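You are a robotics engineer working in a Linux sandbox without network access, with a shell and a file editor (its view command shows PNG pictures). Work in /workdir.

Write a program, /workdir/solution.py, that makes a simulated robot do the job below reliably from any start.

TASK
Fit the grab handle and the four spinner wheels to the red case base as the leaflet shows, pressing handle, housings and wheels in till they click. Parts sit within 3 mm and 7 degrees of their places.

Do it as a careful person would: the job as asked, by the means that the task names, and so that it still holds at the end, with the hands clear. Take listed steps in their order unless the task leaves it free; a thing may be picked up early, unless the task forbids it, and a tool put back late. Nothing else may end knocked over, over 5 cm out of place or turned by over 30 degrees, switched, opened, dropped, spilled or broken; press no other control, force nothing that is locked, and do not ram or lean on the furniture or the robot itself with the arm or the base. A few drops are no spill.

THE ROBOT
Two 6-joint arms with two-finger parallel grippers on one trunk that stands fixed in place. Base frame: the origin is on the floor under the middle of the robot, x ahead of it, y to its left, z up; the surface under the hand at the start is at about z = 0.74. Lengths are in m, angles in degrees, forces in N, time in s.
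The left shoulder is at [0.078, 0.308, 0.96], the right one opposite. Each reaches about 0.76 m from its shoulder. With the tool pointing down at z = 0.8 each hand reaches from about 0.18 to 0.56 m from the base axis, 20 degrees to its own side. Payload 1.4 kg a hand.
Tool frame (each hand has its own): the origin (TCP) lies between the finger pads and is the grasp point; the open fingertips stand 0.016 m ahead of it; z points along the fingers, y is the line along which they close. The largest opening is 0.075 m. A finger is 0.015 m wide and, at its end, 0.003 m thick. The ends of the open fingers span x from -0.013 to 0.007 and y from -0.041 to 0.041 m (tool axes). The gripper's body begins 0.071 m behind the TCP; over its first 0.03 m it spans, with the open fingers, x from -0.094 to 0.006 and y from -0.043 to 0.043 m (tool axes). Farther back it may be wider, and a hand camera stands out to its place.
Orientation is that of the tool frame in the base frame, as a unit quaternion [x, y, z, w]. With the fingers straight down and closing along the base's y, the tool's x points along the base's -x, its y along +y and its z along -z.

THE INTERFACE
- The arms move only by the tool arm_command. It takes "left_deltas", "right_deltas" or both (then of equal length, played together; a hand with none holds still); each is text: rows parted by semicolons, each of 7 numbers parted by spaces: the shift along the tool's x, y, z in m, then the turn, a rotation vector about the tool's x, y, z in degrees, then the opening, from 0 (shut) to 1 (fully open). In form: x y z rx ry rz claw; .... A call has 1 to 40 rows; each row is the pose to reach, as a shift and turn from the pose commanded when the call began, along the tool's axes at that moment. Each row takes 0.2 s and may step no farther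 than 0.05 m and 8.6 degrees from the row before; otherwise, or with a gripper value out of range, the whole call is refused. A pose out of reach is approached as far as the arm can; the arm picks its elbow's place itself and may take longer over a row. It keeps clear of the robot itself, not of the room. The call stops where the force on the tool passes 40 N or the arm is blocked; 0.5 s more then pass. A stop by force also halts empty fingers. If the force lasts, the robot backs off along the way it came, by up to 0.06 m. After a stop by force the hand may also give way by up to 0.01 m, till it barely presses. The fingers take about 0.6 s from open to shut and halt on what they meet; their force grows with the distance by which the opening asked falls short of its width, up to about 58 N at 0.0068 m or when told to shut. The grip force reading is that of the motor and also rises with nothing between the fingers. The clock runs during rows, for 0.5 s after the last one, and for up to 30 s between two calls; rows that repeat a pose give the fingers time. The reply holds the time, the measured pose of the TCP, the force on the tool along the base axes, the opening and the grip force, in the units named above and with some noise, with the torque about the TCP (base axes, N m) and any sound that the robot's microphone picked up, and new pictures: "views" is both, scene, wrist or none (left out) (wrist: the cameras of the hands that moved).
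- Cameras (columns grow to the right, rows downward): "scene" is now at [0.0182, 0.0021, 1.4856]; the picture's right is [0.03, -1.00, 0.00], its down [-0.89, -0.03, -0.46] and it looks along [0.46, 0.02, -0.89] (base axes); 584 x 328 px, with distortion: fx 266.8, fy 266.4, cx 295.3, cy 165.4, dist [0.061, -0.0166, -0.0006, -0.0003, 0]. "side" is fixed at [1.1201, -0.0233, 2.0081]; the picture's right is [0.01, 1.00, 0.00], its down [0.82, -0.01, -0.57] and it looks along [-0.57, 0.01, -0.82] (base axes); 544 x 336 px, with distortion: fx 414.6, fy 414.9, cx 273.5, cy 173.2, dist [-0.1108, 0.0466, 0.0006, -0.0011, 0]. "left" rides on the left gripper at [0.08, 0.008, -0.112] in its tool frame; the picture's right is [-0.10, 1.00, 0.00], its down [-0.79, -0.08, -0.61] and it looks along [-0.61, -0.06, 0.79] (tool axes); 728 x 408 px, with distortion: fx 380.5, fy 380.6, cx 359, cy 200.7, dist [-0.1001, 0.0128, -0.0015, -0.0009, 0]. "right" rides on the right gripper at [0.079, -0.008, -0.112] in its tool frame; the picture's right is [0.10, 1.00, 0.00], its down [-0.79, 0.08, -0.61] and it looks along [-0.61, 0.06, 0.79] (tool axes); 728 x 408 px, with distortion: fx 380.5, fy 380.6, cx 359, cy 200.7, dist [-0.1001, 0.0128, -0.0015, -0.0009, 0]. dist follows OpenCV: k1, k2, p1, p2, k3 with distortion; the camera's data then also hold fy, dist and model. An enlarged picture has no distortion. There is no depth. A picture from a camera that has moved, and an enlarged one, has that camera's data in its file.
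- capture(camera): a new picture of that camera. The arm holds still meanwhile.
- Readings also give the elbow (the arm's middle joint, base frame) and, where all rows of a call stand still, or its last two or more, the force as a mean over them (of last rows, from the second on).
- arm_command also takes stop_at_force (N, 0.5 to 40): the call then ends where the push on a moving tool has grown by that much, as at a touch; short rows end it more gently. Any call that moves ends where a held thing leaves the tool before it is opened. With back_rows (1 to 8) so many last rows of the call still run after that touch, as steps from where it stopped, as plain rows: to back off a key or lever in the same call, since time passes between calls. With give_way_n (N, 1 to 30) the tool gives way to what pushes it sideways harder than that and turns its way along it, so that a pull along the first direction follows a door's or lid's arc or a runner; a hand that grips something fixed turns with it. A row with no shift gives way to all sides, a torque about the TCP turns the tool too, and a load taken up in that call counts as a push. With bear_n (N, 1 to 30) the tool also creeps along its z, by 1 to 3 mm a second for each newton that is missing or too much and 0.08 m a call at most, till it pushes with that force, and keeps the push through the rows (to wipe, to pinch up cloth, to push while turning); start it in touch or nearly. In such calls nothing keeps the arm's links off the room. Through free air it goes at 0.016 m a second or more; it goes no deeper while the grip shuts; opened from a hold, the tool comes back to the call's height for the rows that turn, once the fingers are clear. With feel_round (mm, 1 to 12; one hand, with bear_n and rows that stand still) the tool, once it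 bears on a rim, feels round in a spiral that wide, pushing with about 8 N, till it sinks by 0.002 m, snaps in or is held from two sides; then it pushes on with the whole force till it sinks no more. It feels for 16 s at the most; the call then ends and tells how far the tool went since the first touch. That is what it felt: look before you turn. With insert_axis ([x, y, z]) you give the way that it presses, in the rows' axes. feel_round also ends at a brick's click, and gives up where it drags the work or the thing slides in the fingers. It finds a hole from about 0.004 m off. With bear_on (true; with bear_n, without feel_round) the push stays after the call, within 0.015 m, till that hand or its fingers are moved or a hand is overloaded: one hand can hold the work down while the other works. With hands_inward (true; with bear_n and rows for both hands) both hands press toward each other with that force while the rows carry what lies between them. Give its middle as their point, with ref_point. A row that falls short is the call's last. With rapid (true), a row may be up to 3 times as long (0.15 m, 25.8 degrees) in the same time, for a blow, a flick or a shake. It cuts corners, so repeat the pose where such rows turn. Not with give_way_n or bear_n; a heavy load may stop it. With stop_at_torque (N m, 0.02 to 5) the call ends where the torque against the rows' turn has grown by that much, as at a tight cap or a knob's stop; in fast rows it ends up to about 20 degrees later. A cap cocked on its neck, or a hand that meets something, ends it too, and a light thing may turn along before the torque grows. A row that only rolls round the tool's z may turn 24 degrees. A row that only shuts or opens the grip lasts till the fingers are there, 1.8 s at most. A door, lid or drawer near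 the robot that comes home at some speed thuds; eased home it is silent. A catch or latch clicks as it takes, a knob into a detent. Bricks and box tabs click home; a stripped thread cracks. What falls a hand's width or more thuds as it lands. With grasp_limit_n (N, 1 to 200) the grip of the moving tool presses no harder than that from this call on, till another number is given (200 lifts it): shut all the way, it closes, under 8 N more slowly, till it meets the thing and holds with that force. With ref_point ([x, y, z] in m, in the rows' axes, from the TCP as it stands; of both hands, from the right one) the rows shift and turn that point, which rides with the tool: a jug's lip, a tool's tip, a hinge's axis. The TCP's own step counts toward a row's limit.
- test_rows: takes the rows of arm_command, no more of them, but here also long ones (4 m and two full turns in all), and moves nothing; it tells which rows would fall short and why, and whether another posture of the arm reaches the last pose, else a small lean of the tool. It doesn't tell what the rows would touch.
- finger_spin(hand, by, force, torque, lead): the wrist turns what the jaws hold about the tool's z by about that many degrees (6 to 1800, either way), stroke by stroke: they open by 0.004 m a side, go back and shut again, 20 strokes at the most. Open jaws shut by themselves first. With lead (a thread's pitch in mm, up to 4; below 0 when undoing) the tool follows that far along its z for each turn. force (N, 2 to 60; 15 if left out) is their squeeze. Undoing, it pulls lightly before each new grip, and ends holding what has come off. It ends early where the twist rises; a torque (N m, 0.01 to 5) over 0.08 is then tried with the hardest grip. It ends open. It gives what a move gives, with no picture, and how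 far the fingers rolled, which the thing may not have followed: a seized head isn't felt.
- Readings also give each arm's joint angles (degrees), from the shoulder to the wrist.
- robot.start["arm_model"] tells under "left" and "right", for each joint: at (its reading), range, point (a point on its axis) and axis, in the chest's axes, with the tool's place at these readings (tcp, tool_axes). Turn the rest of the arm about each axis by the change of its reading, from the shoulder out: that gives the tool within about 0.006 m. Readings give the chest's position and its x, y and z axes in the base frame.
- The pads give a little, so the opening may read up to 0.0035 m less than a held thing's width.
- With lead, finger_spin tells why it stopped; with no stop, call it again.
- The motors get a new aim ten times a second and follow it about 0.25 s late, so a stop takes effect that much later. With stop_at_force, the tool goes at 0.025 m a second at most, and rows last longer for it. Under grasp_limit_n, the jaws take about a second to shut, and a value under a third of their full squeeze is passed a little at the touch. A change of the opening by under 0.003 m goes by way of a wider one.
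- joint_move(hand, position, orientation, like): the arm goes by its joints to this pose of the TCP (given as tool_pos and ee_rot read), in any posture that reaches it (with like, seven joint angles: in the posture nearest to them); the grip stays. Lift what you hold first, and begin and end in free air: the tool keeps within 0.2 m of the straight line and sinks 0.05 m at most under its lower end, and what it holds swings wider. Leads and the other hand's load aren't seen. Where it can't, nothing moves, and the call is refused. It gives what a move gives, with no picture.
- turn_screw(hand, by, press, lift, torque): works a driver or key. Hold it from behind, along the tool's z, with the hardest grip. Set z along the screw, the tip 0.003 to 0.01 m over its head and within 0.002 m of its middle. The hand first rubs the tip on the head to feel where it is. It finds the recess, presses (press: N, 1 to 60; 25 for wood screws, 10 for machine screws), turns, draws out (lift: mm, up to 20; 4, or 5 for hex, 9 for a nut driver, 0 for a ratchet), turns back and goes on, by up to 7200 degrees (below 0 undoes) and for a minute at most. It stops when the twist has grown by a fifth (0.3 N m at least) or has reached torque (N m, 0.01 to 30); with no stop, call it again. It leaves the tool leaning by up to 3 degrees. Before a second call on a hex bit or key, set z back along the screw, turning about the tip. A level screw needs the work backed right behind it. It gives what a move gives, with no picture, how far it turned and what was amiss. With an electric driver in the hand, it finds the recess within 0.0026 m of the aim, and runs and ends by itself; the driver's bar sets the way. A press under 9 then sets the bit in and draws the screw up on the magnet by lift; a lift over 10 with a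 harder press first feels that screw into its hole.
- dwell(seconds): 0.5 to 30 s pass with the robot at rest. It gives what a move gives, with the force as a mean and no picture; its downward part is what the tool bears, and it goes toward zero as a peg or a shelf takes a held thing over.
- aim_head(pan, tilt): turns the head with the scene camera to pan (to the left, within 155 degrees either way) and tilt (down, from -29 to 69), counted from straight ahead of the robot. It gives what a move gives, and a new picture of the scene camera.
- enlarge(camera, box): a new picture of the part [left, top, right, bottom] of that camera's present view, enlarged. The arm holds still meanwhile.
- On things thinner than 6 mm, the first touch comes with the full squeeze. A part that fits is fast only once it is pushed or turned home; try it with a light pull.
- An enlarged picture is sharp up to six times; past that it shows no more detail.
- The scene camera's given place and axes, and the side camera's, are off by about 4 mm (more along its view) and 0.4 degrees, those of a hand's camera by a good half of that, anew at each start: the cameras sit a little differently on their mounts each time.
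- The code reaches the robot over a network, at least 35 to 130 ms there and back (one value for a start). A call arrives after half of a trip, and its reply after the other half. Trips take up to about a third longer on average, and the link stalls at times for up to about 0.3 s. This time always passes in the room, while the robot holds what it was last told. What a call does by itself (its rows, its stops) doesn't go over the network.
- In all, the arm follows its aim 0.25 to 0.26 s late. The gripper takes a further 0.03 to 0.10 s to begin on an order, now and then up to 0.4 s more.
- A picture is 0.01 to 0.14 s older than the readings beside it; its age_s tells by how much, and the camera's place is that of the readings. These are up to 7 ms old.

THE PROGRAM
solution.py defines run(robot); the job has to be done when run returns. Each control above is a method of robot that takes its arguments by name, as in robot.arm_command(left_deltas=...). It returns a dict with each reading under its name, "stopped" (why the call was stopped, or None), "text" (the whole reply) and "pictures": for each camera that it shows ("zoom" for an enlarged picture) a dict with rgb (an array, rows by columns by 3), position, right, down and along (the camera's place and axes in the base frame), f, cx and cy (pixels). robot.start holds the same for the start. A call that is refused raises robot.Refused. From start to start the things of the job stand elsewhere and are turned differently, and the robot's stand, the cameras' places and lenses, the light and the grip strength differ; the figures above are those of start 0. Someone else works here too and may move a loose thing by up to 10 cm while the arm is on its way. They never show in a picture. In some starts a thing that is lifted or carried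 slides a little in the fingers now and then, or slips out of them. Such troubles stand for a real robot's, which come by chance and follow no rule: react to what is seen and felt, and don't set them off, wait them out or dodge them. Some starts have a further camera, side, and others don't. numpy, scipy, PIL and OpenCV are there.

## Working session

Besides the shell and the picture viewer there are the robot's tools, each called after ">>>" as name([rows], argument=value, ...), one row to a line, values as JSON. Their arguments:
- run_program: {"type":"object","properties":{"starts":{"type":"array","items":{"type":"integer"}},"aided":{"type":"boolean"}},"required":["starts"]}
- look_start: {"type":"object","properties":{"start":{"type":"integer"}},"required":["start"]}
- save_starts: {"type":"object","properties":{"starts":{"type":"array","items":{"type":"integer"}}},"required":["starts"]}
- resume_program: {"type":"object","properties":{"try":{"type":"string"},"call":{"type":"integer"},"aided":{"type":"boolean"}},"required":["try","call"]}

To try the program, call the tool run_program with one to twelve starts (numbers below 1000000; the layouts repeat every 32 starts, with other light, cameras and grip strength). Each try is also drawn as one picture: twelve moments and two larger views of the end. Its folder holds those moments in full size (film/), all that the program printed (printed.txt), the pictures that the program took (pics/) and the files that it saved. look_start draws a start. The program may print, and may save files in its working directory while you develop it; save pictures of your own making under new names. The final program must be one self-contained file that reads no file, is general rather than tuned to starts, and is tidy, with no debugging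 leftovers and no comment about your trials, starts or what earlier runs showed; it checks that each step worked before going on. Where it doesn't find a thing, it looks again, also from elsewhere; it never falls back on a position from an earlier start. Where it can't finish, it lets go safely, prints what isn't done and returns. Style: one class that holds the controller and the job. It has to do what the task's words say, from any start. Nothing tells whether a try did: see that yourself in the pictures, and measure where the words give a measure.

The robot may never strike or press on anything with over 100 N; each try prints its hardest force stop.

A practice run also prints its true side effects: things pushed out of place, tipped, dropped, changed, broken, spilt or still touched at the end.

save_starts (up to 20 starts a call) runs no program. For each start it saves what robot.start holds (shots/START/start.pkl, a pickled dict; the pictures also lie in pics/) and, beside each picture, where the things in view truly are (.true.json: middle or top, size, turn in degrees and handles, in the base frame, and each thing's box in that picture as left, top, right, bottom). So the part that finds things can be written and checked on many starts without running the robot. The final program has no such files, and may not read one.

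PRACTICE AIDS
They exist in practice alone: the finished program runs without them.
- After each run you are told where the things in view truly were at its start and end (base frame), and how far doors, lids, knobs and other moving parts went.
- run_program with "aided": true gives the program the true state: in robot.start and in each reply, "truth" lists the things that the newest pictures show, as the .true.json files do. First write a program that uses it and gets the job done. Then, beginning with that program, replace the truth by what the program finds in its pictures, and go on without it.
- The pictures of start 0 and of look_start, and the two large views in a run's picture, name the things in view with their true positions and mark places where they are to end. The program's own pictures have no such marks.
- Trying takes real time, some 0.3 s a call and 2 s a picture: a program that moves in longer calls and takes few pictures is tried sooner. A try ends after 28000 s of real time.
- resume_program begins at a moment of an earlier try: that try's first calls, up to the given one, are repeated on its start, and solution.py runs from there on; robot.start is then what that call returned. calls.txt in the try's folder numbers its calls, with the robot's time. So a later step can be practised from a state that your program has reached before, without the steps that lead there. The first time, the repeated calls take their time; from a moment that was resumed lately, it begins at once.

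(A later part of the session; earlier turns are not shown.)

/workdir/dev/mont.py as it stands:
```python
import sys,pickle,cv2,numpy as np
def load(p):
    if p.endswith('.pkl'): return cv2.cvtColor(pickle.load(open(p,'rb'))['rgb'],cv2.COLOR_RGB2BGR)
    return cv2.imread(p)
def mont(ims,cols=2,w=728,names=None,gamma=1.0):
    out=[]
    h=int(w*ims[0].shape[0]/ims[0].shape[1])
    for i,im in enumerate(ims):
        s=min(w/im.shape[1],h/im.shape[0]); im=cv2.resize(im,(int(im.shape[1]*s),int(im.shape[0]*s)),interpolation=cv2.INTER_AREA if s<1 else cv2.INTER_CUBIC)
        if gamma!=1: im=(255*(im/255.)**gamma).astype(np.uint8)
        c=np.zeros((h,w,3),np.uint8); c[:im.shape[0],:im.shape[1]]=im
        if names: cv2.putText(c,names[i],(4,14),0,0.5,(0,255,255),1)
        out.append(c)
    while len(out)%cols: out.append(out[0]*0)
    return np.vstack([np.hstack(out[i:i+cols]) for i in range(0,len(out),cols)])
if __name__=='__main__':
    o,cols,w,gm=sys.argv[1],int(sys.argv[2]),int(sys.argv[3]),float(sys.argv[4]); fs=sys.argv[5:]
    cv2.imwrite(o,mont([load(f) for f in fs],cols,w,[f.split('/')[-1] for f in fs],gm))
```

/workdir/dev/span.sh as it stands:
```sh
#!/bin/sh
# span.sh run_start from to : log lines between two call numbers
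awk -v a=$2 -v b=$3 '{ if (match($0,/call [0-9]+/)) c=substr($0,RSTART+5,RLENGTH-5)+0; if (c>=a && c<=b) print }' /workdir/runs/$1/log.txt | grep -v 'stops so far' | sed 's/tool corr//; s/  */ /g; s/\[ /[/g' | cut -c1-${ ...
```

>>> run_program(starts=[16,17,18,19,20,21,22,23])

```text
start 16: the program ran to its end; ended at 1150 s after 866 calls; force stops 0; side effects: none; picture: runs/026_start16/film.png
truly, at the start (base frame, m): red case base middle [0.508, -0.075, 0.767], turned 1.0 degrees; wheel fork middle [0.329, 0.1, 0.754], turned 51.0 degrees; wheel fork middle [0.684, 0.104, 0.754], turned -166.0 degrees; wheel fork middle [0.402, 0.12, 0.754], turned 102.0 degrees; wheel fork middle [0.642, 0.098, 0.754], turned -42.0 degrees; swivel housing middle [0.525, 0.351, 0.754], turned 87.0 degrees; twin wheel middle [0.477, -0.343, 0.771], turned 7.0 degrees; swivel housing middle [0.471, 0.256, 0.754], turned -37.0 degrees; twin wheel middle [0.545, -0.516, 0.765], turned -49.0 degrees; swivel housing middle [0.664, 0.321, 0.754], turned -20.0 degrees; twin wheel middle [0.342, -0.279, 0.765], turned -3.0 degrees; swivel housing middle [0.37, 0.362, 0.754], turned 59.0 degrees; twin wheel middle [0.574, -0.244, 0.765], turned 75.0 degrees; grab handle middle [0.379, -0.374, 0.758], turned -32.0 degrees; fork stand middle [0.6, 0.205, 0.752], turned -90.0 degrees; wheel stand middle [0.548, -0.371, 0.745], turned -79.0 degrees
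truly, at the end (base frame, m): red case base middle [0.507, -0.075, 0.766], turned 1.0 degrees; wheel fork middle [0.62, -0.126, 0.823], turned 3.0 degrees; wheel fork middle [0.618, -0.012, 0.823], turned 3.0 degrees; wheel fork middle [0.396, -0.129, 0.823], turned 1.0 degrees; wheel fork middle [0.395, -0.015, 0.823], turned 1.0 degrees; swivel housing middle [0.396, -0.133, 0.798], turned 90.0 degrees; twin wheel middle [0.395, -0.007, 0.844], turned -179.0 degrees; swivel housing middle [0.395, -0.019, 0.798], turned -179.0 degrees; twin wheel middle [0.619, -0.117, 0.844], turned 2.0 degrees; swivel housing middle [0.619, -0.016, 0.798], turned -90.0 degrees; twin wheel middle [0.396, -0.121, 0.844], turned 1.0 degrees; swivel housing middle [0.62, -0.13, 0.798], turned -89.0 degrees; twin wheel middle [0.618, -0.003, 0.844], turned 2.0 degrees; grab handle middle [0.507, -0.075, 0.803], turned 1.0 degrees; wheel stand middle [0.548, -0.371, 0.745], turned -79.0 degrees
Setback: the swivel housing slid in the fingers
Setback: the left arm stopped: stopped in row 13 (left hand): the held thing left the tool; the commanded pose is now the measured one
All parts are fitted.

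start 17: the program ran to its end; ended at 860 s after 667 calls; force stops 0; side effects: none; picture: runs/026_start17/film.png
truly, at the start (base frame, m): red case base middle [0.455, 0.08, 0.767], turned -90.0 degrees; wheel fork middle [0.457, 0.529, 0.754], turned -22.0 degrees; wheel fork middle [0.668, 0.463, 0.753], turned 4.0 degrees; wheel fork middle [0.63, 0.221, 0.754], turned -83.0 degrees; wheel fork middle [0.338, 0.272, 0.754], turned -95.0 degrees; swivel housing middle [0.306, 0.138, 0.754], turned 100.0 degrees; twin wheel middle [0.531, -0.095, 0.765], turned 2.0 degrees; swivel housing middle [0.329, 0.489, 0.754], turned -49.0 degrees; twin wheel middle [0.69, -0.252, 0.765], turned 147.0 degrees; swivel housing middle [0.372, 0.342, 0.754], turned 21.0 degrees; twin wheel middle [0.311, 0.011, 0.765], turned 124.0 degrees; swivel housing middle [0.531, 0.518, 0.754], turned -89.0 degrees; twin wheel middle [0.571, -0.313, 0.765], turned -168.0 degrees; grab handle middle [0.35, -0.175, 0.758], turned -6.0 degrees; wheel stand middle [0.523, -0.193, 0.745], turned -92.0 degrees; fork stand middle [0.55, 0.355, 0.752], turned -90.0 degrees
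truly, at the end (base frame, m): red case base middle [0.453, 0.082, 0.766], turned -90.0 degrees; wheel fork middle [0.514, -0.031, 0.823], turned -92.0 degrees; wheel fork middle [0.401, 0.194, 0.823], turned -91.0 degrees; wheel fork middle [0.515, 0.193, 0.823], turned -90.0 degrees; wheel fork middle [0.4, -0.03, 0.823], turned -90.0 degrees; swivel housing middle [0.511, 0.193, 0.798], turned -90.0 degrees; twin wheel middle [0.41, 0.194, 0.844], turned 89.0 degrees; swivel housing middle [0.395, -0.03, 0.798], turned 0.0 degrees; twin wheel middle [0.522, -0.031, 0.844], turned -91.0 degrees; swivel housing middle [0.397, 0.194, 0.798], turned 0.0 degrees; twin wheel middle [0.524, 0.193, 0.844], turned -90.0 degrees; swivel housing middle [0.509, -0.031, 0.798], turned -90.0 degrees; twin wheel middle [0.408, -0.03, 0.844], turned 90.0 degrees; grab handle middle [0.453, 0.082, 0.803], turned -90.0 degrees; fork stand middle [0.55, 0.355, 0.752], turned -90.0 degrees
All parts are fitted.

start 18: the program ran to its end; ended at 993 s after 757 calls; force stops 0; side effects: none; picture: runs/026_start18/film.png
truly, at the start (base frame, m): red case base middle [0.497, 0.111, 0.767], turned -176.0 degrees; wheel fork middle [0.58, 0.504, 0.754], turned -162.0 degrees; wheel fork middle [0.579, 0.294, 0.754], turned -65.0 degrees; wheel fork middle [0.35, 0.324, 0.753], turned 158.0 degrees; wheel fork middle [0.329, 0.264, 0.754], turned 176.0 degrees; swivel housing middle [0.462, 0.285, 0.754], turned 89.0 degrees; twin wheel middle [0.73, -0.128, 0.765], turned -36.0 degrees; swivel housing middle [0.365, 0.374, 0.754], turned -100.0 degrees; twin wheel middle [0.641, -0.325, 0.765], turned 71.0 degrees; swivel housing middle [0.472, 0.406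, 0.754], turned -64.0 degrees; twin wheel middle [0.454, -0.194, 0.765], turned 110.0 degrees; swivel housing middle [0.504, 0.535, 0.754], turned -180.0 degrees; twin wheel middle [0.734, -0.252, 0.765], turned -123.0 degrees; grab handle middle [0.378, -0.079, 0.758], turned 125.0 degrees; wheel stand middle [0.575, -0.15, 0.745], turned -90.0 degrees; fork stand middle [0.6, 0.405, 0.752], turned -90.0 degrees
truly, at the end (base frame, m): red case base middle [0.497, 0.112, 0.766], turned -176.0 degrees; wheel fork middle [0.605, 0.172, 0.823], turned -176.0 degrees; wheel fork middle [0.39, 0.043, 0.823], turned -177.0 degrees; wheel fork middle [0.613, 0.058, 0.823], turned -179.0 degrees; wheel fork middle [0.381, 0.157, 0.823], turned -176.0 degrees; swivel housing middle [0.605, 0.177, 0.798], turned 94.0 degrees; twin wheel middle [0.605, 0.164, 0.844], turned 4.0 degrees; swivel housing middle [0.389, 0.047, 0.798], turned 94.0 degrees; twin wheel middle [0.613, 0.05, 0.844], turned 1.0 degrees; swivel housing middle [0.613, 0.063, 0.798], turned 4.0 degrees; twin wheel middle [0.39, 0.034, 0.844], turned -177.0 degrees; swivel housing middle [0.381, 0.161, 0.798], turned -176.0 degrees; twin wheel middle [0.382, 0.148, 0.844], turned -176.0 degrees; grab handle middle [0.497, 0.112, 0.803], turned -176.0 degrees; fork stand middle [0.6, 0.405, 0.752], turned -90.0 degrees
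All parts are fitted.

start 19: the program ran to its end; ended at 882 s after 666 calls; force stops 0; side effects: none; picture: runs/026_start19/film.png
truly, at the start (base frame, m): red case base middle [0.494, 0.098, 0.767], turned 91.0 degrees; wheel fork middle [0.561, 0.303, 0.753], turned 130.0 degrees; wheel fork middle [0.407, 0.338, 0.754], turned 15.0 degrees; wheel fork middle [0.31, 0.269, 0.753], turned -24.0 degrees; wheel fork middle [0.302, 0.193, 0.753], turned -158.0 degrees; swivel housing middle [0.322, 0.375, 0.754], turned -8.0 degrees; twin wheel middle [0.432, -0.136, 0.768], turned 180.0 degrees; swivel housing middle [0.322, 0.455, 0.754], turned -103.0 degrees; twin wheel middle [0.434, -0.348, 0.765], turned -105.0 degrees; swivel housing middle [0.417, 0.488, 0.754], turned -29.0 degrees; twin wheel middle [0.338, 0.047, 0.765], turned -156.0 degrees; swivel housing middle [0.689, 0.496, 0.754], turned -167.0 degrees; twin wheel middle [0.645, -0.193, 0.765], turned -134.0 degrees; grab handle middle [0.342, -0.203, 0.758], turned -104.0 degrees; wheel stand middle [0.521, -0.16, 0.745], turned -93.0 degrees; fork stand middle [0.55, 0.405, 0.752], turned -90.0 degrees
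truly, at the end (base frame, m): red case base middle [0.493, 0.098, 0.766], turned 91.0 degrees; wheel fork middle [0.43, 0.209, 0.823], turned 92.0 degrees; wheel fork middle [0.544, 0.211, 0.823], turned 90.0 degrees; wheel fork middle [0.546, -0.013, 0.823], turned 90.0 degrees; wheel fork middle [0.433, -0.014, 0.823], turned 91.0 degrees; swivel housing middle [0.549, 0.211, 0.798], turned -90.0 degrees; twin wheel middle [0.538, -0.013, 0.844], turned 90.0 degrees; swivel housing middle [0.551, -0.013, 0.798], turned -179.0 degrees; twin wheel middle [0.422, 0.209, 0.844], turned -88.0 degrees; swivel housing middle [0.435, 0.21, 0.798], turned -89.0 degrees; twin wheel middle [0.535, 0.211, 0.844], turned -89.0 degrees; swivel housing middle [0.437, -0.014, 0.798], turned -180.0 degrees; twin wheel middle [0.424, -0.015, 0.844], turned -89.0 degrees; grab handle middle [0.493, 0.098, 0.803], turned -90.0 degrees; fork stand middle [0.55, 0.405, 0.752], turned -90.0 degrees
Setback: the swivel housing isn't where it was
All parts are fitted.

start 20: the program ran to its end; ended at 1041 s after 781 calls; force stops 0; side effects: none; picture: runs/026_start20/film.png
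truly, at the start (base frame, m): red case base middle [0.359, 0.021, 0.767], turned -88.0 degrees; wheel fork middle [0.427, 0.213, 0.754], turned -123.0 degrees; wheel fork middle [0.571, 0.357, 0.754], turned 44.0 degrees; wheel fork middle [0.531, 0.109, 0.754], turned -123.0 degrees; wheel fork middle [0.225, 0.056, 0.754], turned -140.0 degrees; swivel housing middle [0.41, 0.456, 0.754], turned 117.0 degrees; twin wheel middle [0.637, -0.204, 0.765], turned -129.0 degrees; swivel housing middle [0.247, 0.265, 0.754], turned -178.0 degrees; twin wheel middle [0.539, -0.39, 0.765], turned -60.0 degrees; swivel housing middle [0.331, 0.282, 0.754], turned -60.0 degrees; twin wheel middle [0.42, -0.411, 0.765], turned 162.0 degrees; swivel housing middle [0.303, 0.455, 0.754], turned 49.0 degrees; twin wheel middle [0.209, -0.089, 0.765], turned 67.0 degrees; grab handle middle [0.274, -0.343, 0.758], turned -3.0 degrees; wheel stand middle [0.425, -0.25, 0.745], turned -90.0 degrees; fork stand middle [0.46, 0.306, 0.752], turned -83.0 degrees
truly, at the end (base frame, m): red case base middle [0.357, 0.024, 0.766], turned -89.0 degrees; wheel fork middle [0.421, -0.087, 0.823], turned -89.0 degrees; wheel fork middle [0.417, 0.137, 0.823], turned -89.0 degrees; wheel fork middle [0.302, 0.135, 0.823], turned -89.0 degrees; wheel fork middle [0.307, -0.089, 0.823], turned -89.0 degrees; swivel housing middle [0.298, 0.135, 0.798], turned 1.0 degrees; twin wheel middle [0.425, 0.137, 0.844], turned -89.0 degrees; swivel housing middle [0.412, 0.137, 0.798], turned -179.0 degrees; twin wheel middle [0.429, -0.087, 0.844], turned -89.0 degrees; swivel housing middle [0.302, -0.089, 0.798], turned -89.0 degrees; twin wheel middle [0.315, -0.089, 0.844], turned 91.0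 degrees; swivel housing middle [0.416, -0.087, 0.798], turned 1.0 degrees; twin wheel middle [0.31, 0.135, 0.844], turned 91.0 degrees; grab handle middle [0.357, 0.024, 0.803], turned 91.0 degrees; fork stand middle [0.46, 0.306, 0.752], turned -83.0 degrees; wheel stand middle [0.425, -0.25, 0.745], turned -90.0 degrees
Setback: can't get at the wheel fork
Setback: the swivel housing isn't where it was
Setback: can't get down to the table
All parts are fitted.

start 21: the program ran to its end; ended at 977 s after 710 calls; force stops 0; side effects: none; picture: runs/026_start21/film.png
truly, at the start (base frame, m): red case base middle [0.405, 0.08, 0.767], turned -90.0 degrees; wheel fork middle [0.478, 0.373, 0.771], turned 127.0 degrees; wheel fork middle [0.541, 0.039, 0.754], turned 117.0 degrees; wheel fork middle [0.528, 0.444, 0.754], turned -177.0 degrees; wheel fork middle [0.536, 0.203, 0.754], turned 41.0 degrees; swivel housing middle [0.271, 0.333, 0.754], turned -147.0 degrees; twin wheel middle [0.302, -0.225, 0.765], turned 82.0 degrees; swivel housing middle [0.316, 0.505, 0.754], turned -88.0 degrees; twin wheel middle [0.228, -0.224, 0.765], turned 0.0 degrees; swivel housing middle [0.249, 0.221, 0.754], turned 37.0 degrees; twin wheel middle [0.571, -0.049, 0.765], turned -171.0 degrees; swivel housing middle [0.727, 0.306, 0.754], turned 72.0 degrees; twin wheel middle [0.32, -0.126, 0.765], turned -119.0 degrees; grab handle middle [0.37, -0.364, 0.758], turned 166.0 degrees; fork stand middle [0.424, 0.331, 0.752], turned -98.0 degrees; wheel stand middle [0.475, -0.2, 0.745], turned -90.0 degrees
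truly, at the end (base frame, m): red case base middle [0.404, 0.08, 0.766], turned -90.0 degrees; wheel fork middle [0.465, 0.193, 0.823], turned -89.0 degrees; wheel fork middle [0.352, -0.032, 0.823], turned -91.0 degrees; wheel fork middle [0.466, -0.031, 0.823], turned -89.0 degrees; wheel fork middle [0.351, 0.192, 0.823], turned -89.0 degrees; swivel housing middle [0.461, -0.032, 0.798], turned -89.0 degrees; twin wheel middle [0.474, -0.031, 0.844], turned 90.0 degrees; swivel housing middle [0.347, 0.192, 0.798], turned -90.0 degrees; twin wheel middle [0.473, 0.193, 0.844], turned 91.0 degrees; swivel housing middle [0.461, 0.192, 0.798], turned 1.0 degrees; twin wheel middle [0.36, 0.193, 0.844], turned -90.0 degrees; swivel housing middle [0.347, -0.032, 0.798], turned 0.0 degrees; twin wheel middle [0.36, -0.032, 0.844], turned -91.0 degrees; grab handle middle [0.404, 0.08, 0.803], turned -89.0 degrees; fork stand middle [0.424, 0.331, 0.752], turned -98.0 degrees; wheel stand middle [0.475, -0.2, 0.745], turned -90.0 degrees
Setback: the wheel fork isn't where it was
Setback: the wheel fork isn't where it was
Setback: the right arm stopped: stopped in row 1 (right hand): the held thing left the tool; the commanded pose is now the measured one
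Setback: the twin wheel isn't where it was
All parts are fitted.

start 22: the program ran to its end; ended at 967 s after 740 calls; force stops 0; side effects: none; picture: runs/026_start22/film.png
truly, at the start (base frame, m): red case base middle [0.356, 0.164, 0.767], turned -1.0 degrees; wheel fork middle [0.451, 0.55, 0.754], turned -107.0 degrees; wheel fork middle [0.654, 0.372, 0.754], turned -42.0 degrees; wheel fork middle [0.466, 0.479, 0.753], turned 144.0 degrees; wheel fork middle [0.446, 0.315, 0.769], turned 61.0 degrees; swivel housing middle [0.226, 0.374, 0.754], turned -82.0 degrees; twin wheel middle [0.284, -0.112, 0.765], turned -19.0 degrees; swivel housing middle [0.214, 0.475, 0.754], turned 150.0 degrees; twin wheel middle [0.275, 0.013, 0.765], turned 92.0 degrees; swivel housing middle [0.323, 0.358, 0.754], turned -42.0 degrees; twin wheel middle [0.268, -0.325, 0.765], turned 35.0 degrees; swivel housing middle [0.327, 0.496, 0.754], turned 70.0 degrees; twin wheel middle [0.384, -0.187, 0.773], turned -77.0 degrees; grab handle middle [0.45, -0.015, 0.758], turned -169.0 degrees; fork stand middle [0.45, 0.355, 0.752], turned -90.0 degrees; wheel stand middle [0.425, -0.2, 0.745], turned -90.0 degrees
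truly, at the end (base frame, m): red case base middle [0.355, 0.166, 0.766], turned -1.0 degrees; wheel fork middle [0.465, 0.111, 0.823], turned -2.0 degrees; wheel fork middle [0.244, 0.23, 0.823], turned -1.0 degrees; wheel fork middle [0.468, 0.225, 0.823], turned -1.0 degrees; wheel fork middle [0.242, 0.117, 0.823], turned -2.0 degrees; swivel housing middle [0.465, 0.106, 0.798], turned -2.0 degrees; twin wheel middle [0.468, 0.233, 0.844], turned 179.0 degrees; swivel housing middle [0.244, 0.226, 0.798], turned -92.0 degrees; twin wheel middle [0.465, 0.119, 0.844], turned 179.0 degrees; swivel housing middle [0.468, 0.22, 0.798], turned -2.0 degrees; twin wheel middle [0.245, 0.239, 0.844], turned 179.0 degrees; swivel housing middle [0.241, 0.112, 0.798], turned -1.0 degrees; twin wheel middle [0.242, 0.125, 0.844], turned -2.0 degrees; grab handle middle [0.355, 0.166, 0.803], turned 179.0 degrees; fork stand middle [0.45, 0.355, 0.752], turned -90.0 degrees; wheel stand middle [0.425, -0.2, 0.745], turned -90.0 degrees
Setback: the wheel fork isn't where it was
Setback: the wheel fork isn't where it was
Setback: the wheel fork isn't where it was
Setback: the wheel fork isn't where it was
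Setback: the wheel fork isn't where it was
Setback: the wheel fork isn't where it was
All parts are fitted.

start 23: the program ran to its end; ended at 973 s after 735 calls; force stops 0; side effects: none; picture: runs/026_start23/film.png
truly, at the start (base frame, m): red case base middle [0.405, -0.07, 0.767], turned -90.0 degrees; wheel fork middle [0.554, 0.035, 0.754], turned -168.0 degrees; wheel fork middle [0.528, -0.075, 0.754], turned 38.0 degrees; wheel fork middle [0.479, 0.336, 0.754], turned -42.0 degrees; wheel fork middle [0.61, 0.194, 0.754], turned 68.0 degrees; swivel housing middle [0.266, 0.233, 0.754], turned -112.0 degrees; twin wheel middle [0.356, -0.277, 0.765], turned 24.0 degrees; swivel housing middle [0.355, 0.415, 0.754], turned -75.0 degrees; twin wheel middle [0.553, -0.468, 0.765], turned 95.0 degrees; swivel housing middle [0.339, 0.137, 0.754], turned -113.0 degrees; twin wheel middle [0.512, -0.275, 0.771], turned -14.0 degrees; swivel housing middle [0.372, 0.23, 0.754], turned -110.0 degrees; twin wheel middle [0.277, -0.339, 0.765], turned -151.0 degrees; grab handle middle [0.349, -0.468, 0.758], turned 122.0 degrees; wheel stand middle [0.485, -0.324, 0.745], turned -92.0 degrees; fork stand middle [0.5, 0.205, 0.752], turned -90.0 degrees
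truly, at the end (base frame, m): red case base middle [0.404, -0.07, 0.766], turned -90.0 degrees; wheel fork middle [0.352, 0.042, 0.823], turned -90.0 degrees; wheel fork middle [0.352, -0.182, 0.823], turned -91.0 degrees; wheel fork middle [0.465, -0.182, 0.823], turned -90.0 degrees; wheel fork middle [0.466, 0.042, 0.823], turned -90.0 degrees; swivel housing middle [0.461, 0.042, 0.798], turned -90.0 degrees; twin wheel middle [0.474, 0.042, 0.844], turned 90.0 degrees; swivel housing middle [0.347, -0.182, 0.798], turned 180.0 degrees; twin wheel middle [0.474, -0.182, 0.844], turned 90.0 degrees; swivel housing middle [0.461, -0.182, 0.798], turned -180.0 degrees; twin wheel middle [0.36, -0.182, 0.844], turned 90.0 degrees; swivel housing middle [0.347, 0.042, 0.798], turned 180.0 degrees; twin wheel middle [0.36, 0.042, 0.844], turned -90.0 degrees; grab handle middle [0.404, -0.07, 0.803], turned -90.0 degrees; wheel stand middle [0.485, -0.324, 0.745], turned -92.0 degrees; fork stand middle [0.5, 0.205, 0.752], turned -90.0 degrees
Setback: the swivel housing isn't where it was
Setback: the wheel fork isn't where it was
Setback: the wheel fork isn't where it was
Setback: the wheel fork isn't where it was
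Setback: the wheel fork isn't where it was
Setback: the wheel fork isn't where it was
Setback: the wheel fork isn't where it was
Setback: the wheel fork isn't where it was
All parts are fitted.
```

```bash
cd /workdir && python3 dev/brief.py 026 | sed 's/ | /|/g' | cut -c1-1500
```

```text
026_start16|Rfol r7 w29 >tab36|har r1 w22 >30 ok|hol r7 w54 >15 ok|hol (0.38,0.37) r9 w54 >30 !!143 the swivel housing slid in the fingers >tab30|hor r5 w54 >45 ok|hol (0.53,0.36) r9 w54 >44 !!223 the left arm stopped: stopped in row 13 (left hand): the held thing le|hor r6 w54 >45 ok|hol (0.67,0.33) r11 w54 >tab45|hor r6 w54 >45 ok|for r6 w13 >45 ok|for (0.34,0.10) r12 w13 >hou60|for sk99 r3 w24|for sk99 r3 w24 {HEARD pop call 449} ok|fol (0.45,0.44) r13 w13 >tab7|for (0.36,0.11) r10 w13 >tab22|for r7 w13 >44 ok|fol (0.69,0.12) r34 w29 >tab47|for (0.37,0.11) r16 w13 >tab23|for (0.39,-0.36) r13 w13 >hou43|fol r8 w24 >62 ok|whr r4 w38 >0 ok|whr r5 w38 >13 ok|whr r5 w50 >45 ok|whr r7 w50 >45 ok END clock 1150 real 1415 cpu 264 

026_start17|hal r3 w22 >29 ok|hol r1 w54 >0 ok|hol r3 w54 >0 ok|hol r4 w54 >30 ok|hol r3 w54 >15 ok|fol r6 w13 >61 ok|fol (0.62,0.22) r8 w29 >tab26|fol r1 w13 >44 ok|fol r5 w13 >tab7|fol r2 w13 >45 ok|fol (0.66,0.47) r28 w10 >tab38|fol (0.32,0.39) r19 w10 >tab1|fol (0.33,0.30) r11 w24 >hou59|fol r0 w13 >0 ok|whl r0 w38 >15 ok|whr r6 w50 >45 ok|whr r0 w38 >16 ok|whr r6 w38 >70 ok END clock 859 real 1087 cpu 186 

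026_start18|hal r0 w22 >15 ok|hol r4 w54 >30 ok|hol r5 w54 >45 ok|hol r2 w54 >1 ok|hol r3 w54 >14 ok|fol r6 w13 >44 ok|fol (0.57,0.28) r10 w13 >tab22|fol r7 w13 >45 ok|fol (0.57,0.50) r14 w29 >tab29|fol r8 w13 >hou47|fol sk99 r3 w24 ok|fol (0.36,0.31) r32 w10 >tab1|fol (0.43,0.35) r23 w10 >tab37|fol (0.42,0.37) r12 w13 >hou47|for sk99 r8 w24 {HEARD pop call 511} ok|whr r5 w38 >28 ok|whr r7 w50 >53 {HEARD pop call 606}|whl sk99 r6 w50 ok|whr (0.73,-0.25) r16 w50 >44 ok|whr (0.72,-0.13) r22 w50 >tab45|whl r4 w50 >29 ok END clock 993 real 1297 cpu 261 

026_start19|hal r4 w22 >45 ok|hol r1 w54 >15 ok|hol r3 w54 !!116 the swivel housing isn't where it was|hol r3 w54 >0 ok|hol r5 w54 >45 ok|hol r7 w54 >45 ok|fol r7 w13 >hou30|fol r0 w13 >15 ok|fol (0.57,0.29) r18 w24 >61 ok|fol (0.32,0.27) r20 w10 >tab20|for (0.34,-0.06) r16 w24 >75 ok|for (0.32,0.19) r20 w10 >tab33|for (0.37,-0.27) r10 w24 >hou60|for r0 w13 >15 ok|whl r0 w38 >15 ok|whr r1 w38 >46 ok|whr r5 w50 >30 ok|whr r7 w50 >53 ok END clock 881 real 1152 cpu 219 

026_start20|Rwhr r3 w12 >tab0|Rfol (0.21,0.07) r11 w29 !!62 can't get at the wheel fork|Rfor sk77 r7|har r6 w22 >15 ok|hol r3 w54 >0 ok|hol r4 !!157 the swivel housing isn't where it was|hol r4 w54 >30 ok|hol r3 w54 >0 ok|hol r3 w54 >15 ok|fol r5 w13 >hou31|fol r0 w13 >16 ok|fol (0.41,0.22) r10 w29 >tab37|fol r1 w13 >45 ok|fol r8 w13 >tab22|fol r4 w13 >hou45|fol r0 w13 >0 ok|for (0.24,-0.11) r14 w10 >tab27 !!508 can't get down to the table >tab26|for r5 w13 >hou45|for r0 w13 >1 ok|whr r0 w38 >15 ok|whr r2 w38 >0 ok|whr r3 w38 >45 ok|whr r5 w50 >21 ok END clock 1041 real 1365 cpu 278 

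026_start21|har r1 w22 >30 ok|hol r2 w54 >0 ok|hol r4 w54 >30 ok|hol r2 w54 >0 ok|hol (0.73,0.31) r11 w54 >45 ok|fol r1 w13 >40 ok|fol r2 w24 >16 ok|fol r5 w13 >hou28|fol r0 w13 >1 ok|for (0.55,0.04) r15 !!351 the wheel fork isn't where it was|for (0.55,0.04) r16 !!367 the wheel fork isn't where it was|fol (0.55,0.04) r21 w29 >tab40|fol (0.37,0.47) r21 w10 >tab1|for (0.28,0.29) r16 w24 >tab46 !!442 the right arm stopped: stopped in row 1 (right hand): the held thing l|fol (0.27,0.26) r21 w10 >tab2|for (0.27,0.29) r16 w24 >hou60|fol sk99 r0 w13 ok|whl r4 w38 >14 ok|whr r4 !!575 the twin wheel isn't where it was|whr r0 w38 >28 ok|whr r0 w38 >14 ok|whl r5 w50 >30 ok END clock 976 real 1244 cpu 243 

026_start22|hal r0 w22 >15 ok|hol r1 w54 >15 ok|hol r3 w54 >30 ok|hol r3 w54 >15 ok|hol r2 w54 >0 ok|fol (0.47,0.47) r11 w24 >hou60|fol r0 w13 >15 ok|fol r4 w13 >tab7|for r1 w13 >43 ok|fol (0.65,0.36) r13 w29 >tab40|fol (0.30,0.35) r9 w13 >hou57|fol r0 w13 >3 ok|fol (0.45,0.30) r19 !!436 the wheel fork isn't where it was|fol (0.46,0.31) r11 !!452 the wheel fork isn't where it was|fol (0.46,0.31) r14 !!468 the wheel fork isn't where it was|fol r6 !!484 the wheel fork isn't where it was|fol (0.44,0.31) r20 !!498 the wheel fork isn't where it was|fol (0.47,0.31) r40 !!512 the wheel fork isn't where it was|fol r6 w24 >3 ok|whl r0 w38 >15 ok|whl r0 w38 >16 ok|whr r0 w38 >16 ok|whr r3 w38 >44 ok END clock 966 real 1291 cpu 259 

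026_start23|har r0 w22 >0 ok|hol r1 w54 >15 ok|hol r3 w54 !!100 the swivel housing isn't where it was|hol r3 w54 >0 ok|hor r3 w54 >15 ok|hol r4 w54 >30 ok|fol r5 w13 >hou27|fol r1 w13 >31 ok|for r4 !!288 the wheel fork isn't where it was|fol (0.47,0.33) r8 w13 >hou75|for r0 w13 >16 ok|fol r7 !!373 the wheel fork isn't where it was|fol (0.51,-0.07) r11 !!387 the wheel fork isn't where it was|fol (0.55,0.05) r9 w13 >tab37|fol r3 w13 >30 ok|for (0.51,-0.07) r10 !!459 the wheel fork isn't where it was|for (0.51,-0.07) r10 !!474 the wheel fork isn't where it was|for (0.51,-0.07) r12 !!489 the wheel fork isn't where it was|for (0.51,-0.07) r14 !!504 the wheel fork isn't where it was|for (0.54,-0.08) r10 w29 >tab14|for r3 w13 >30 ok|whr r0 w38 >12 ok|whr r1 w38 >42 ok|whr r0 w38 >0 ok|whr r0 w38 >12 ok END clock 973 real 1267 cpu 256 
```

View /workdir/runs/026_start22/film.png

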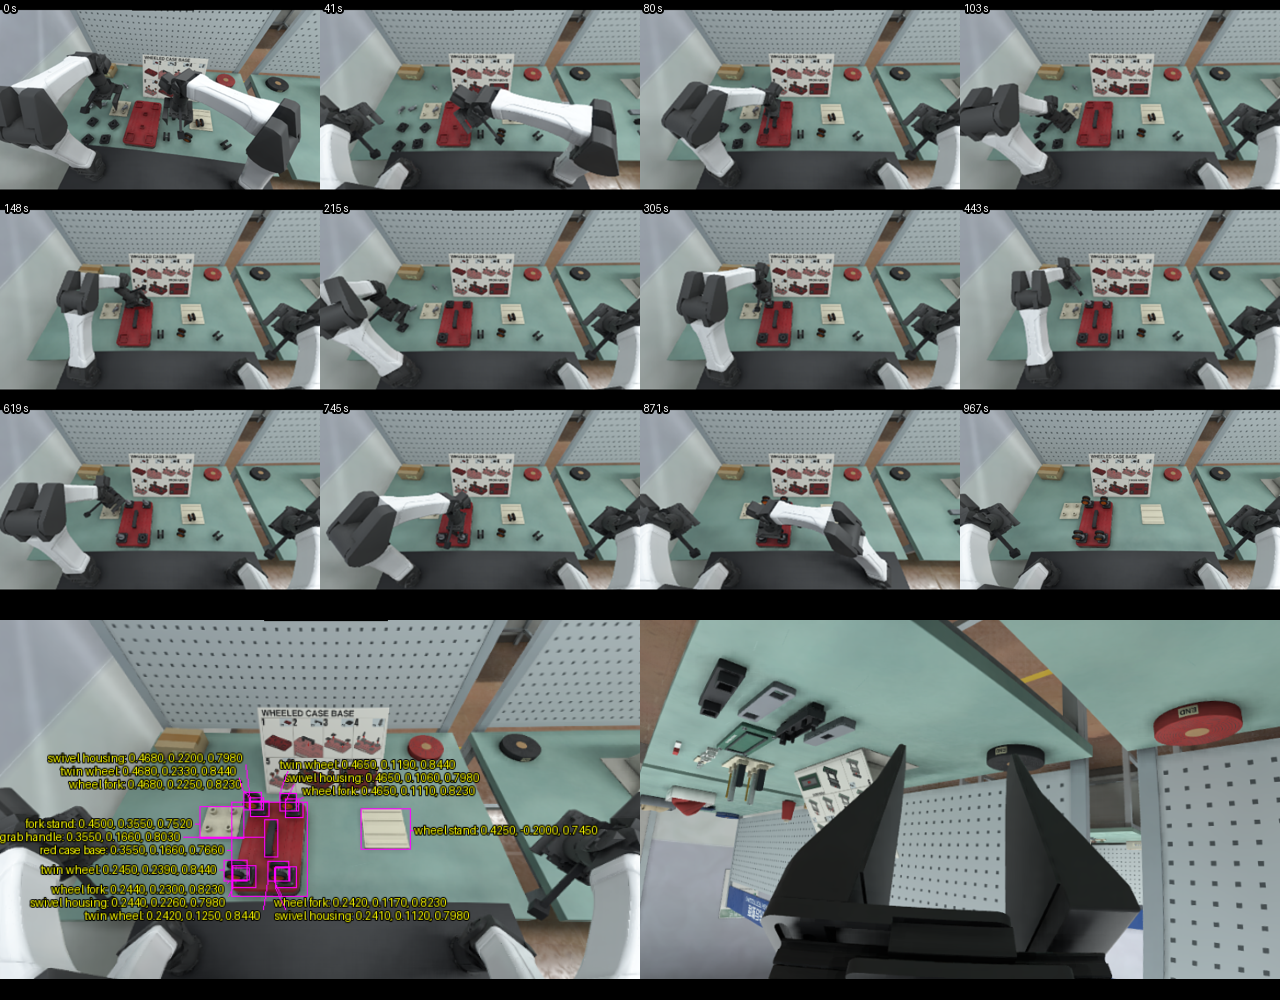

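```bash
cd /workdir && dev/span.sh 026_start22 428 530 200 | grep -v opening; echo; dev/span.sh 026_start23 365 520 200 | grep -E "SURVEY|PLAN|look|part|ANEW|SETBACK" | cut -c1-170 | head -70
```

```text
SURVEY s106 call 434 clock 552 real 699 cpu 121 (+3.1) missing [] ba0.46 le0.76 st0.64 st0.59 wh0.49 wh0.49 wh0.47 wh0.46 fo0.28
PLAN skew 0 wheel fork left (0.447 0.303 0.775) up 128 risk 18.8 tilt 8 cpu 10.4
 look w107 call 436 left [10 34 87 60 -10 -65]
 part 0.23 n139 [-3.7 1.7 0.3 -5.9 6.1 -3.3]
 part 0.25 n138 [-1.8 1.4 2.8 -5.8 5.4 -3.3]
 ANEW wheel fork [('(0.455 0.310 0.759)', np.float64(0.33))]
SETBACK call 436 RuntimeError: the wheel fork isn't where it was 
SURVEY s108 call 448 clock 580 real 751 cpu 136 (+2.7) missing [] ba0.46 le0.76 st0.64 st0.59 wh0.50 wh0.50 wh0.47 wh0.47 fo0.28
PLAN skew 0 wheel fork left (0.460 0.308 0.759) up 64 risk 10.9 tilt 36 cpu 0.9
 look w109 call 450 left [7 13 134 1 -18 49]
 part 0.22 n223 [-3. -2. -4.9 8.8 3. 6.7]
 part 0.20 n229 [-3. -1.3 -6.1 13. 1.8 6.9]
 ANEW wheel fork []
 look w110 call 452 left [3 11 114 41 -2 3]
 ANEW wheel fork [('(0.449 0.310 0.767)', np.float64(0.31))]
SETBACK call 452 RuntimeError: the wheel fork isn't where it was 
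SURVEY s111 call 464 clock 602 real 791 cpu 145 (+3.6) missing [] ba0.46 le0.76 st0.64 st0.59 wh0.50 wh0.50 wh0.47 wh0.46 fo0.29
PLAN skew 0 wheel fork left (0.462 0.308 0.759) up 66 risk 14.3 tilt 25 cpu 9.5
 look w112 call 466 left [0 17 122 16 -3 42]
 part 0.24 n202 [-3.6 1.5 0.3 16.4 2.1 9.4]
 part 0.25 n199 [-3.5 1.9 -1. 15.8 1.4 10.8]
 ANEW wheel fork []
 look w113 call 468 left [3 12 113 41 -2 3]
 ANEW wheel fork [('(0.458 0.309 0.759)', np.float64(0.3))]
SETBACK call 468 RuntimeError: the wheel fork isn't where it was 
SURVEY s114 call 480 clock 634 real 838 cpu 161 (+2.9) missing [] ba0.46 le0.76 st0.64 st0.59 wh0.50 wh0.50 wh0.47 wh0.46 fo0.29
PLAN skew 0 wheel fork left (0.460 0.309 0.759) up 58 risk 5.7 tilt 58 cpu 0.7
 look w115 call 482 left [31 21 142 -21 -48 -27]
 part 0.29 n215 [0.1 0.7 4. 14.4 -8.3 5.7]
 part 0.30 n191 [2.8 1.2 -8.6 13.8 -6.2 6.9]
 ANEW wheel fork []
 look w116 call 484 left [4 0 115 51 -2 4]
 ANEW wheel fork [('(0.444 0.311 0.772)', np.float64(0.3))]
SETBACK call 484 RuntimeError: the wheel fork isn't where it was 
SURVEY s117 call 496 clock 653 real 862 cpu 167 (+2.9) missing [] ba0.46 le0.76 st0.63 st0.59 wh0.51 wh0.50 wh0.47 wh0.46 fo0.26
PLAN skew 0 wheel fork left (0.443 0.306 0.774) up 129 risk 20.5 tilt 7 cpu 9.0
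 look w118 call 498 left [3 31 90 53 -6 7]
 part 0.31 n120 [2. 5.1 4.5 3.6 6.1 -5.4]
 part 0.30 n131 [0.8 5.4 1.1 2.4 -1.1 -6.8]
 ANEW wheel fork [('(0.462 0.302 0.763)', np.float64(0.31))]
SETBACK call 498 RuntimeError: the wheel fork isn't where it was 
SURVEY s119 call 510 clock 678 real 897 cpu 180 (+2.4) missing [] ba0.46 le0.76 st0.64 st0.59 wh0.51 wh0.50 wh0.47 wh0.46 fo0.27
PLAN skew 0 wheel fork left (0.465 0.309 0.763) up 105 risk 40.3 tilt 28 cpu 23.3
 look w120 call 512 left [10 50 66 69 -29 45]
 part 0.25 n159 [2.7 8.2 -0.6 -2.3 -2.7 3.7]
 part 0.24 n155 [1.4 10.8 0.4 0.4 -2.5 3.6]
 ANEW wheel fork [('(0.453 0.306 0.759)', np.float64(0.33))]
SETBACK call 512 RuntimeError: the wheel fork isn't where it was 
SURVEY s121 call 524 clock 719 real 973 cpu 208 (+2.4) missing [] ba0.46 le0.76 st0.64 st0.59 wh0.51 wh0.49 wh0.46 wh0.46 fo0.31
PLAN skew 0 wheel fork left (0.457 0.309 0.762) up 42 risk 5.5 tilt 42 cpu 0.6
 look w122 call 526 left [16 5 144 -8 -17 -46]
 part 0.52 n207 [-0.9 2.4 0.7 4.1 2.1 -0.6]
 grip w24.6 open 34.6 tilt 37 [0. 11.6 46.5]
 look w123 call 528 left [15 14 142 -10 -14 -45]
 part 0.53 n229 [-0.9 -0.5 -0.3 -0.1 -0.1 -0.8]
 trim 0.8 in 0
 trim 0.8 in 0

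SURVEY s091 call 371 clock 455 real 543 cpu 92 (+2.2) missing [] ba0.51 le0.77 st0.65 st0.48 wh0.44 wh0.42 wh0.41 wh0.38 fo0.37 fo0.33
PLAN skew 0 wheel fork left (0.506 -0.074 0.797) up 63 risk 6.7 tilt 33 cpu 1.6
 look w092 call 373 left [-35 50 63 37 -16 12]
 part 0.06 n268 [3.2 3.4 2.2 2.4 9.4 -1.7]
 part 0.09 n197 [8.9 -12.4 -11. 0.7 -3.7 5.7]
 ANEW wheel fork [('(0.550 0.052 0.755)', np.float64(0.37)), ('(0.536 -0.078 0.753)', np.float64(0.47))]
SETBACK call 373 RuntimeError: the wheel fork isn't where it was 
SURVEY s093 call 385 clock 478 real 571 cpu 99 (+1.9) missing [] ba0.51 le0.77 st0.65 st0.48 wh0.44 wh0.41 wh0.42 wh0.38 fo0.38 fo0.39
PLAN skew 0 wheel fork left (0.506 -0.074 0.797) up 64 risk 10.9 tilt 34 cpu 2.0
 look w094 call 387 left [-35 49 64 37 -17 11]
 part 0.06 n262 [3.2 3.2 2.6 1.4 9.8 -5.3]
 part 0.09 n197 [9. -12. -13.5 0.4 -2.6 7. ]
 ANEW wheel fork [('(0.550 0.052 0.755)', np.float64(0.38)), ('(0.535 -0.078 0.753)', np.float64(0.46))]
SETBACK call 387 RuntimeError: the wheel fork isn't where it was 
SURVEY s095 call 399 clock 499 real 596 cpu 106 (+2.0) missing [] ba0.50 le0.77 st0.66 st0.48 wh0.44 wh0.42 wh0.41 wh0.39 fo0.37 fo0.39
PLAN skew 0 wheel fork left (0.550 0.052 0.755) up 70 risk 9.2 tilt 35 cpu 7.9
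 look w096 call 401 left [-23 61 52 45 -29 47]
 part 0.47 n149 [-1.9 1.1 -1. 0.9 3.5 0.5]
 look w097 call 403 left [-22 63 57 37 -30 51]
 part 0.54 n212 [-0. -0.3 -0.9 0.4 0.2 -1.1]
 look w098 call 410 left [-24 66 47 47 -31 50]
 look w099 call 412 left [30 11 142 30 -38 92]
SURVEY s100 call 425 clock 540 real 656 cpu 119 (+3.5) missing [] ba0.50 le0.77 st0.66 st0.48 wh0.45 wh0.41 wh0.42 wh0.38 fo0.48 fo0.41
PLAN skew 0 wheel fork left (0.272 0.381 0.754) up 69 risk 3.0 tilt 39 cpu 1.4
 look w101 call 427 left [-15 37 112 62 26 39]
 part 0.54 n179 [0.8 -2.5 -3.2 -0.6 0.2 -0.8]
 look w102 call 429 left [-15 46 113 54 26 40]
 part 0.56 n234 [0.5 -0.9 -0.3 -0. -0.5 -0.5]
 look w103 call 435 left [-13 38 116 57 27 43]
 look w104 call 437 left [-46 17 105 39 20 -40]
 look w105 call 439 left [-46 19 109 32 20 -40]
 look w106 call 441 left [-46 20 110 29 20 -40]
 look w107 call 444 left [-46 23 113 25 20 -41]
 look w108 call 448 left [-47 16 110 35 20 -42]
 part 0.56 n245 [0.2 -0.4 -0.1 -1.6 -0.2 0.6]
SURVEY s109 call 456 clock 579 real 716 cpu 128 (+3.1) missing [] ba0.50 le0.77 st0.66 st0.48 wh0.45 wh0.41 wh0.41 wh0.38 fo0.38
PLAN skew 0 wheel fork right (0.506 -0.074 0.797) up 64 risk 9.6 tilt 12 cpu 10.7
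 look w110 call 459 right [26 49 56 72 13 -93]
 part 0.13 n151 [5.8 5.7 1.8 4.3 2.3 -1.8]
 part 0.12 n168 [4.1 3. 2. 4.6 4. -3.8]
 ANEW wheel fork [('(0.535 -0.077 0.754)', np.float64(0.5))]
SETBACK call 459 RuntimeError: the wheel fork isn't where it was 
SURVEY s111 call 472 clock 613 real 777 cpu 143 (+3.1) missing [] ba0.50 le0.77 st0.65 st0.49 wh0.44 wh0.42 wh0.42 wh0.38 fo0.39
PLAN skew 0 wheel fork right (0.506 -0.074 0.797) up 65 risk 10.0 tilt 7 cpu 10.4
 look w112 call 474 right [23 51 53 72 -2 83]
 part 0.09 n244 [2.7 -2.6 0.7 7.4 -0.5 4.2]
 part 0.25 n231 [18.7 1.9 -4.2 2.7 -2.3 -0.1]
 ANEW wheel fork [('(0.534 -0.076 0.754)', np.float64(0.54))]
SETBACK call 474 RuntimeError: the wheel fork isn't where it was 
SURVEY s113 call 486 clock 641 real 829 cpu 158 (+2.8) missing [] ba0.51 le0.77 st0.65 st0.48 wh0.44 wh0.40 wh0.41 wh0.38 fo0.39
PLAN skew 0 wheel fork right (0.505 -0.074 0.797) up 65 risk 12.5 tilt 7 cpu 10.2
 look w114 call 489 right [33 49 57 69 -3 -86]
 part 0.09 n167 [1.9 -4.2 -3.9 -2.1 -6.2 -6.4]
 part 0.08 n158 [-1.1 -1.9 -7.2 -3.6 -2.9 -2.8]
 ANEW wheel fork [('(0.536 -0.078 0.754)', np.float64(0.5))]
SETBACK call 489 RuntimeError: the wheel fork isn't where it was 
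SURVEY s115 call 502 clock 674 real 869 cpu 173 (+3.1) missing [] ba0.50 le0.77 st0.66 st0.48 wh0.44 wh0.41 wh0.41 wh0.38 fo0.41
PLAN skew 0 wheel fork right (0.506 -0.074 0.797) up 64 risk 14.0 tilt 6 cpu 9.3
 look w116 call 504 right [22 51 54 70 -1 82]
 part 0.12 n211 [2.6 2.2 -7.6 0.3 5.5 5.8]
 part 0.27 n188 [20.3 8.2 -13.8 0.6 -0.5 0. ]
 ANEW wheel fork [('(0.534 -0.077 0.754)', np.float64(0.52))]
SETBACK call 504 RuntimeError: the wheel fork isn't where it was 
SURVEY s117 call 516 clock 702 real 908 cpu 187 (+3.0) missing [] ba0.50 le0.77 st0.65 st0.49 wh0.45 wh0.42 wh0.41 wh0.38 fo0.42
PLAN skew 0 wheel fork right (0.536 -0.078 0.753) up 64 risk 10.0 tilt 7 cpu 8.7
 look w118 call 518 right [21 58 49 67 -2 81]
 part 0.55 n221 [0.7 2.6 0.9 -2.4 2.3 1.9]
 look w119 call 520 right [22 64 49 63 -5 83]
 part 0.52 n264 [-0.9 0.5 -1.7 0.3 0.2 0.1]
```

```bash
cd /workdir && cat dev/lib2.py dev/r1.py | head -60; ls runs/026_start22/pics | sed -n 300,330p; sed -n 432,438p runs/026_start22/calls.txt | cut -c1-150; python3 dev/mont.py /tmp/m.png 3 520 1 runs/026_start22/w107.jpg runs/026_start22/w110.jpg runs/026_start22/w122.jpg runs/026_start21/w0{83,84,85}.jpg; dev/span.sh 026_start21 345 385 170 | grep -v opening
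```

```text
"""dev: offline Assembler from a dumped state"""
import sys; sys.path.insert(0,'/workdir/dev')
from r1 import *
import gzip
KN={k.name:k for k in PARTS+STANDS+[BASE,LEAFLET]}
def restore(path,s=None):
    d=pickle.load(gzip.open(path)); s=s or Assembler.__new__(Assembler); vars(s).update(d)
    un=lambda i: Record(**{**i,'kind':KN[i['kind']]})
    s.things=[un(i) for i in d['things']]; s.room=Record(**{**d['room'],'clutter':np.float32(d['room']['clutter'])/100})
    if d['held']: s.held=Record(**{**d['held'],'item':un(d['held']['item'])})
    s.clicks=d.get('clicks',np.zeros(5,int)); s.swivels=d.get('swivels',np.zeros(5)); c=s.room.clutter; c[(MAP_PLACES[...,0]<0.172)&(c<0.15)]=0; c[np.all(np.abs(MAP_PLACES[..., :2]) < PLATE_CORNER[:2] + 10 * MM, axis=2)]=0.14; s.maps={}; s.rescues=d.get('rescues',8); s.map_room(); return s
def state_of(n):
    if n==15: return '/workdir/runs/023_start15/state0079.pk'
    if n in (3,8,9,10,11,12,13,14): return sorted(glob.glob('/workdir/runs/019_start%d/state*.pk'%n))[1+(n==11)]
    return sorted(glob.glob('/workdir/runs/012_start%d/state*.pk'%n if n else '/workdir/runs/011_start0/state0033.pk'))[-1]
def picture(run,name):
    j=json.load(open(f'{run}/pics/{name}.json')); j['rgb']=cv2.cvtColor(cv2.imread(f'{run}/pics/{name}.png'),cv2.COLOR_BGR2RGB); return j
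def tilt_of(T): return np.arccos(np.clip(-T[2,2],-1,1))/DEG
def wrist_pics(run):
    """look number -> picture name"""
    import re
    names=[f[:-5] for f in sorted(glob.glob(run+'/pics/*_zoom.json'),key=lambda f:int(f.split('/')[-1].split('_')[0])) if json.load(open(f))['position'][2]<1.4]
    looks=[int(m) for m in re.findall(r' look w(\d+)',open(run+'/log.txt').read())]
    return dict(zip(looks,[n.split('/')[-1] for n in names]))
def head_views(run):
    """(state path, function that makes the view) for each survey"""
    names=[f[:-5].split('/')[-1] for f in sorted(glob.glob(run+'/pics/*_zoom.json'),key=lambda f:int(f.split('/')[-1].split('_')[0])) if json.load(open(f))['position'][2]>1.4]
    out=[]
    for k,p in enumerate(sorted(glob.glob(run+'/state*.pk'))):
        six=names[6*k:6*k+6]
        def make(six=six):
            v=make_view(joined([picture(run,n) for n in six],HEAD_FIELD)); prepare_search(v,np.any([arm_mask(v,h,PARKED[h]) for h in SIDE],axis=0)); return v
        out.append((p,make))
    return out
from lib import *
def truth(n):
    seen=[]
    for f in glob.glob(f'/workdir/shots/{n}/pics/000_*.true.json'):
        t=json.load(open(f)); t=t if isinstance(t,list) else t.get('things',t)
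        for o in t:
            if not any(o['name']==s['name'] and o['centre']==s['centre'] for s in seen): seen.append(o)
    return seen
406_zoom.png
407_zoom.json
407_zoom.png
408_zoom.json
408_zoom.png
409_zoom.json
409_zoom.png
411_zoom.json
411_zoom.png
413_zoom.json
413_zoom.png
420_zoom.json
420_zoom.png
422_zoom.json
422_zoom.png
424_zoom.json
424_zoom.png
427_zoom.json
427_zoom.png
432_zoom.json
432_zoom.png
436_zoom.json
436_zoom.png
439_zoom.json
439_zoom.png
440_zoom.json
440_zoom.png
441_zoom.json
441_zoom.png
442_zoom.json
442_zoom.png
432 552.8 s enlarge
433 552.9 s enlarge
434 552.9 s enlarge
435 568.8 s arm_command
436 569.0 s enlarge
437 571.3 s arm_command
438 572.1 s arm_command
SURVEY s089 call 347 clock 428 real 500 cpu 76 (+1.8) missing [] ba0.51 le0.78 st0.66 st0.62 wh0.45 wh0.41 wh0.43 wh0.39 fo0.37
PLAN skew 0 wheel fork right (0.552 0.044 0.753) up 66 risk 14.8 tilt 33 cpu 4.5
 look w090 call 349 right [25 66 43 50 29 9]
 part 0.00 n0 [0. 0. 0. 0. -0. -0.]
 part 0.00 n0 [0. 0. 0. 0. -0. -0.]
 ANEW wheel fork []
 look w091 call 351 right [21 51 60 52 28 -54]
 ANEW wheel fork []
SETBACK call 351 RuntimeError: the wheel fork isn't where it was 
SURVEY s092 call 363 clock 455 real 525 cpu 83 (+2.0) missing [] ba0.51 le0.78 st0.66 st0.62 wh0.45 wh0.40 wh0.42 wh0.39 fo0.36
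PLAN skew 0 wheel fork right (0.552 0.043 0.753) up 63 risk 16.3 tilt 38 cpu 6.0
 look w093 call 365 right [27 52 73 21 22 16]
 part 0.00 n0 [-0. 0. 0. 0. 0. 0.]
 part 0.00 n0 [-0. 0. 0. 0. 0. 0.]
 ANEW wheel fork []
 look w094 call 367 right [20 51 60 52 28 -54]
 ANEW wheel fork []
SETBACK call 367 RuntimeError: the wheel fork isn't where it was 
SURVEY s095 call 379 clock 484 real 564 cpu 94 (+2.8) missing [] ba0.51 le0.78 st0.66 st0.62 wh0.44 wh0.41 wh0.43 wh0.39 fo0.38
PLAN skew 0 wheel fork left (0.551 0.042 0.753) up 61 risk 21.1 tilt 20 cpu 4.8
 look w096 call 381 left [-28 55 58 50 10 -72]
 part 0.47 n231 [1.3 -1. -1.1 -5. -7.9 -2.4]
 grip w29.2 open 43.2 tilt 14 [7. -7. 8.3]
 look w097 call 383 left [-25 66 46 56 5 -71]
 part 0.44 n290 [0.7 -0.4 0.1 -0.5 -0.1 0.1]
 trim 1.6 in 0
 trim 0.9 in 2
```

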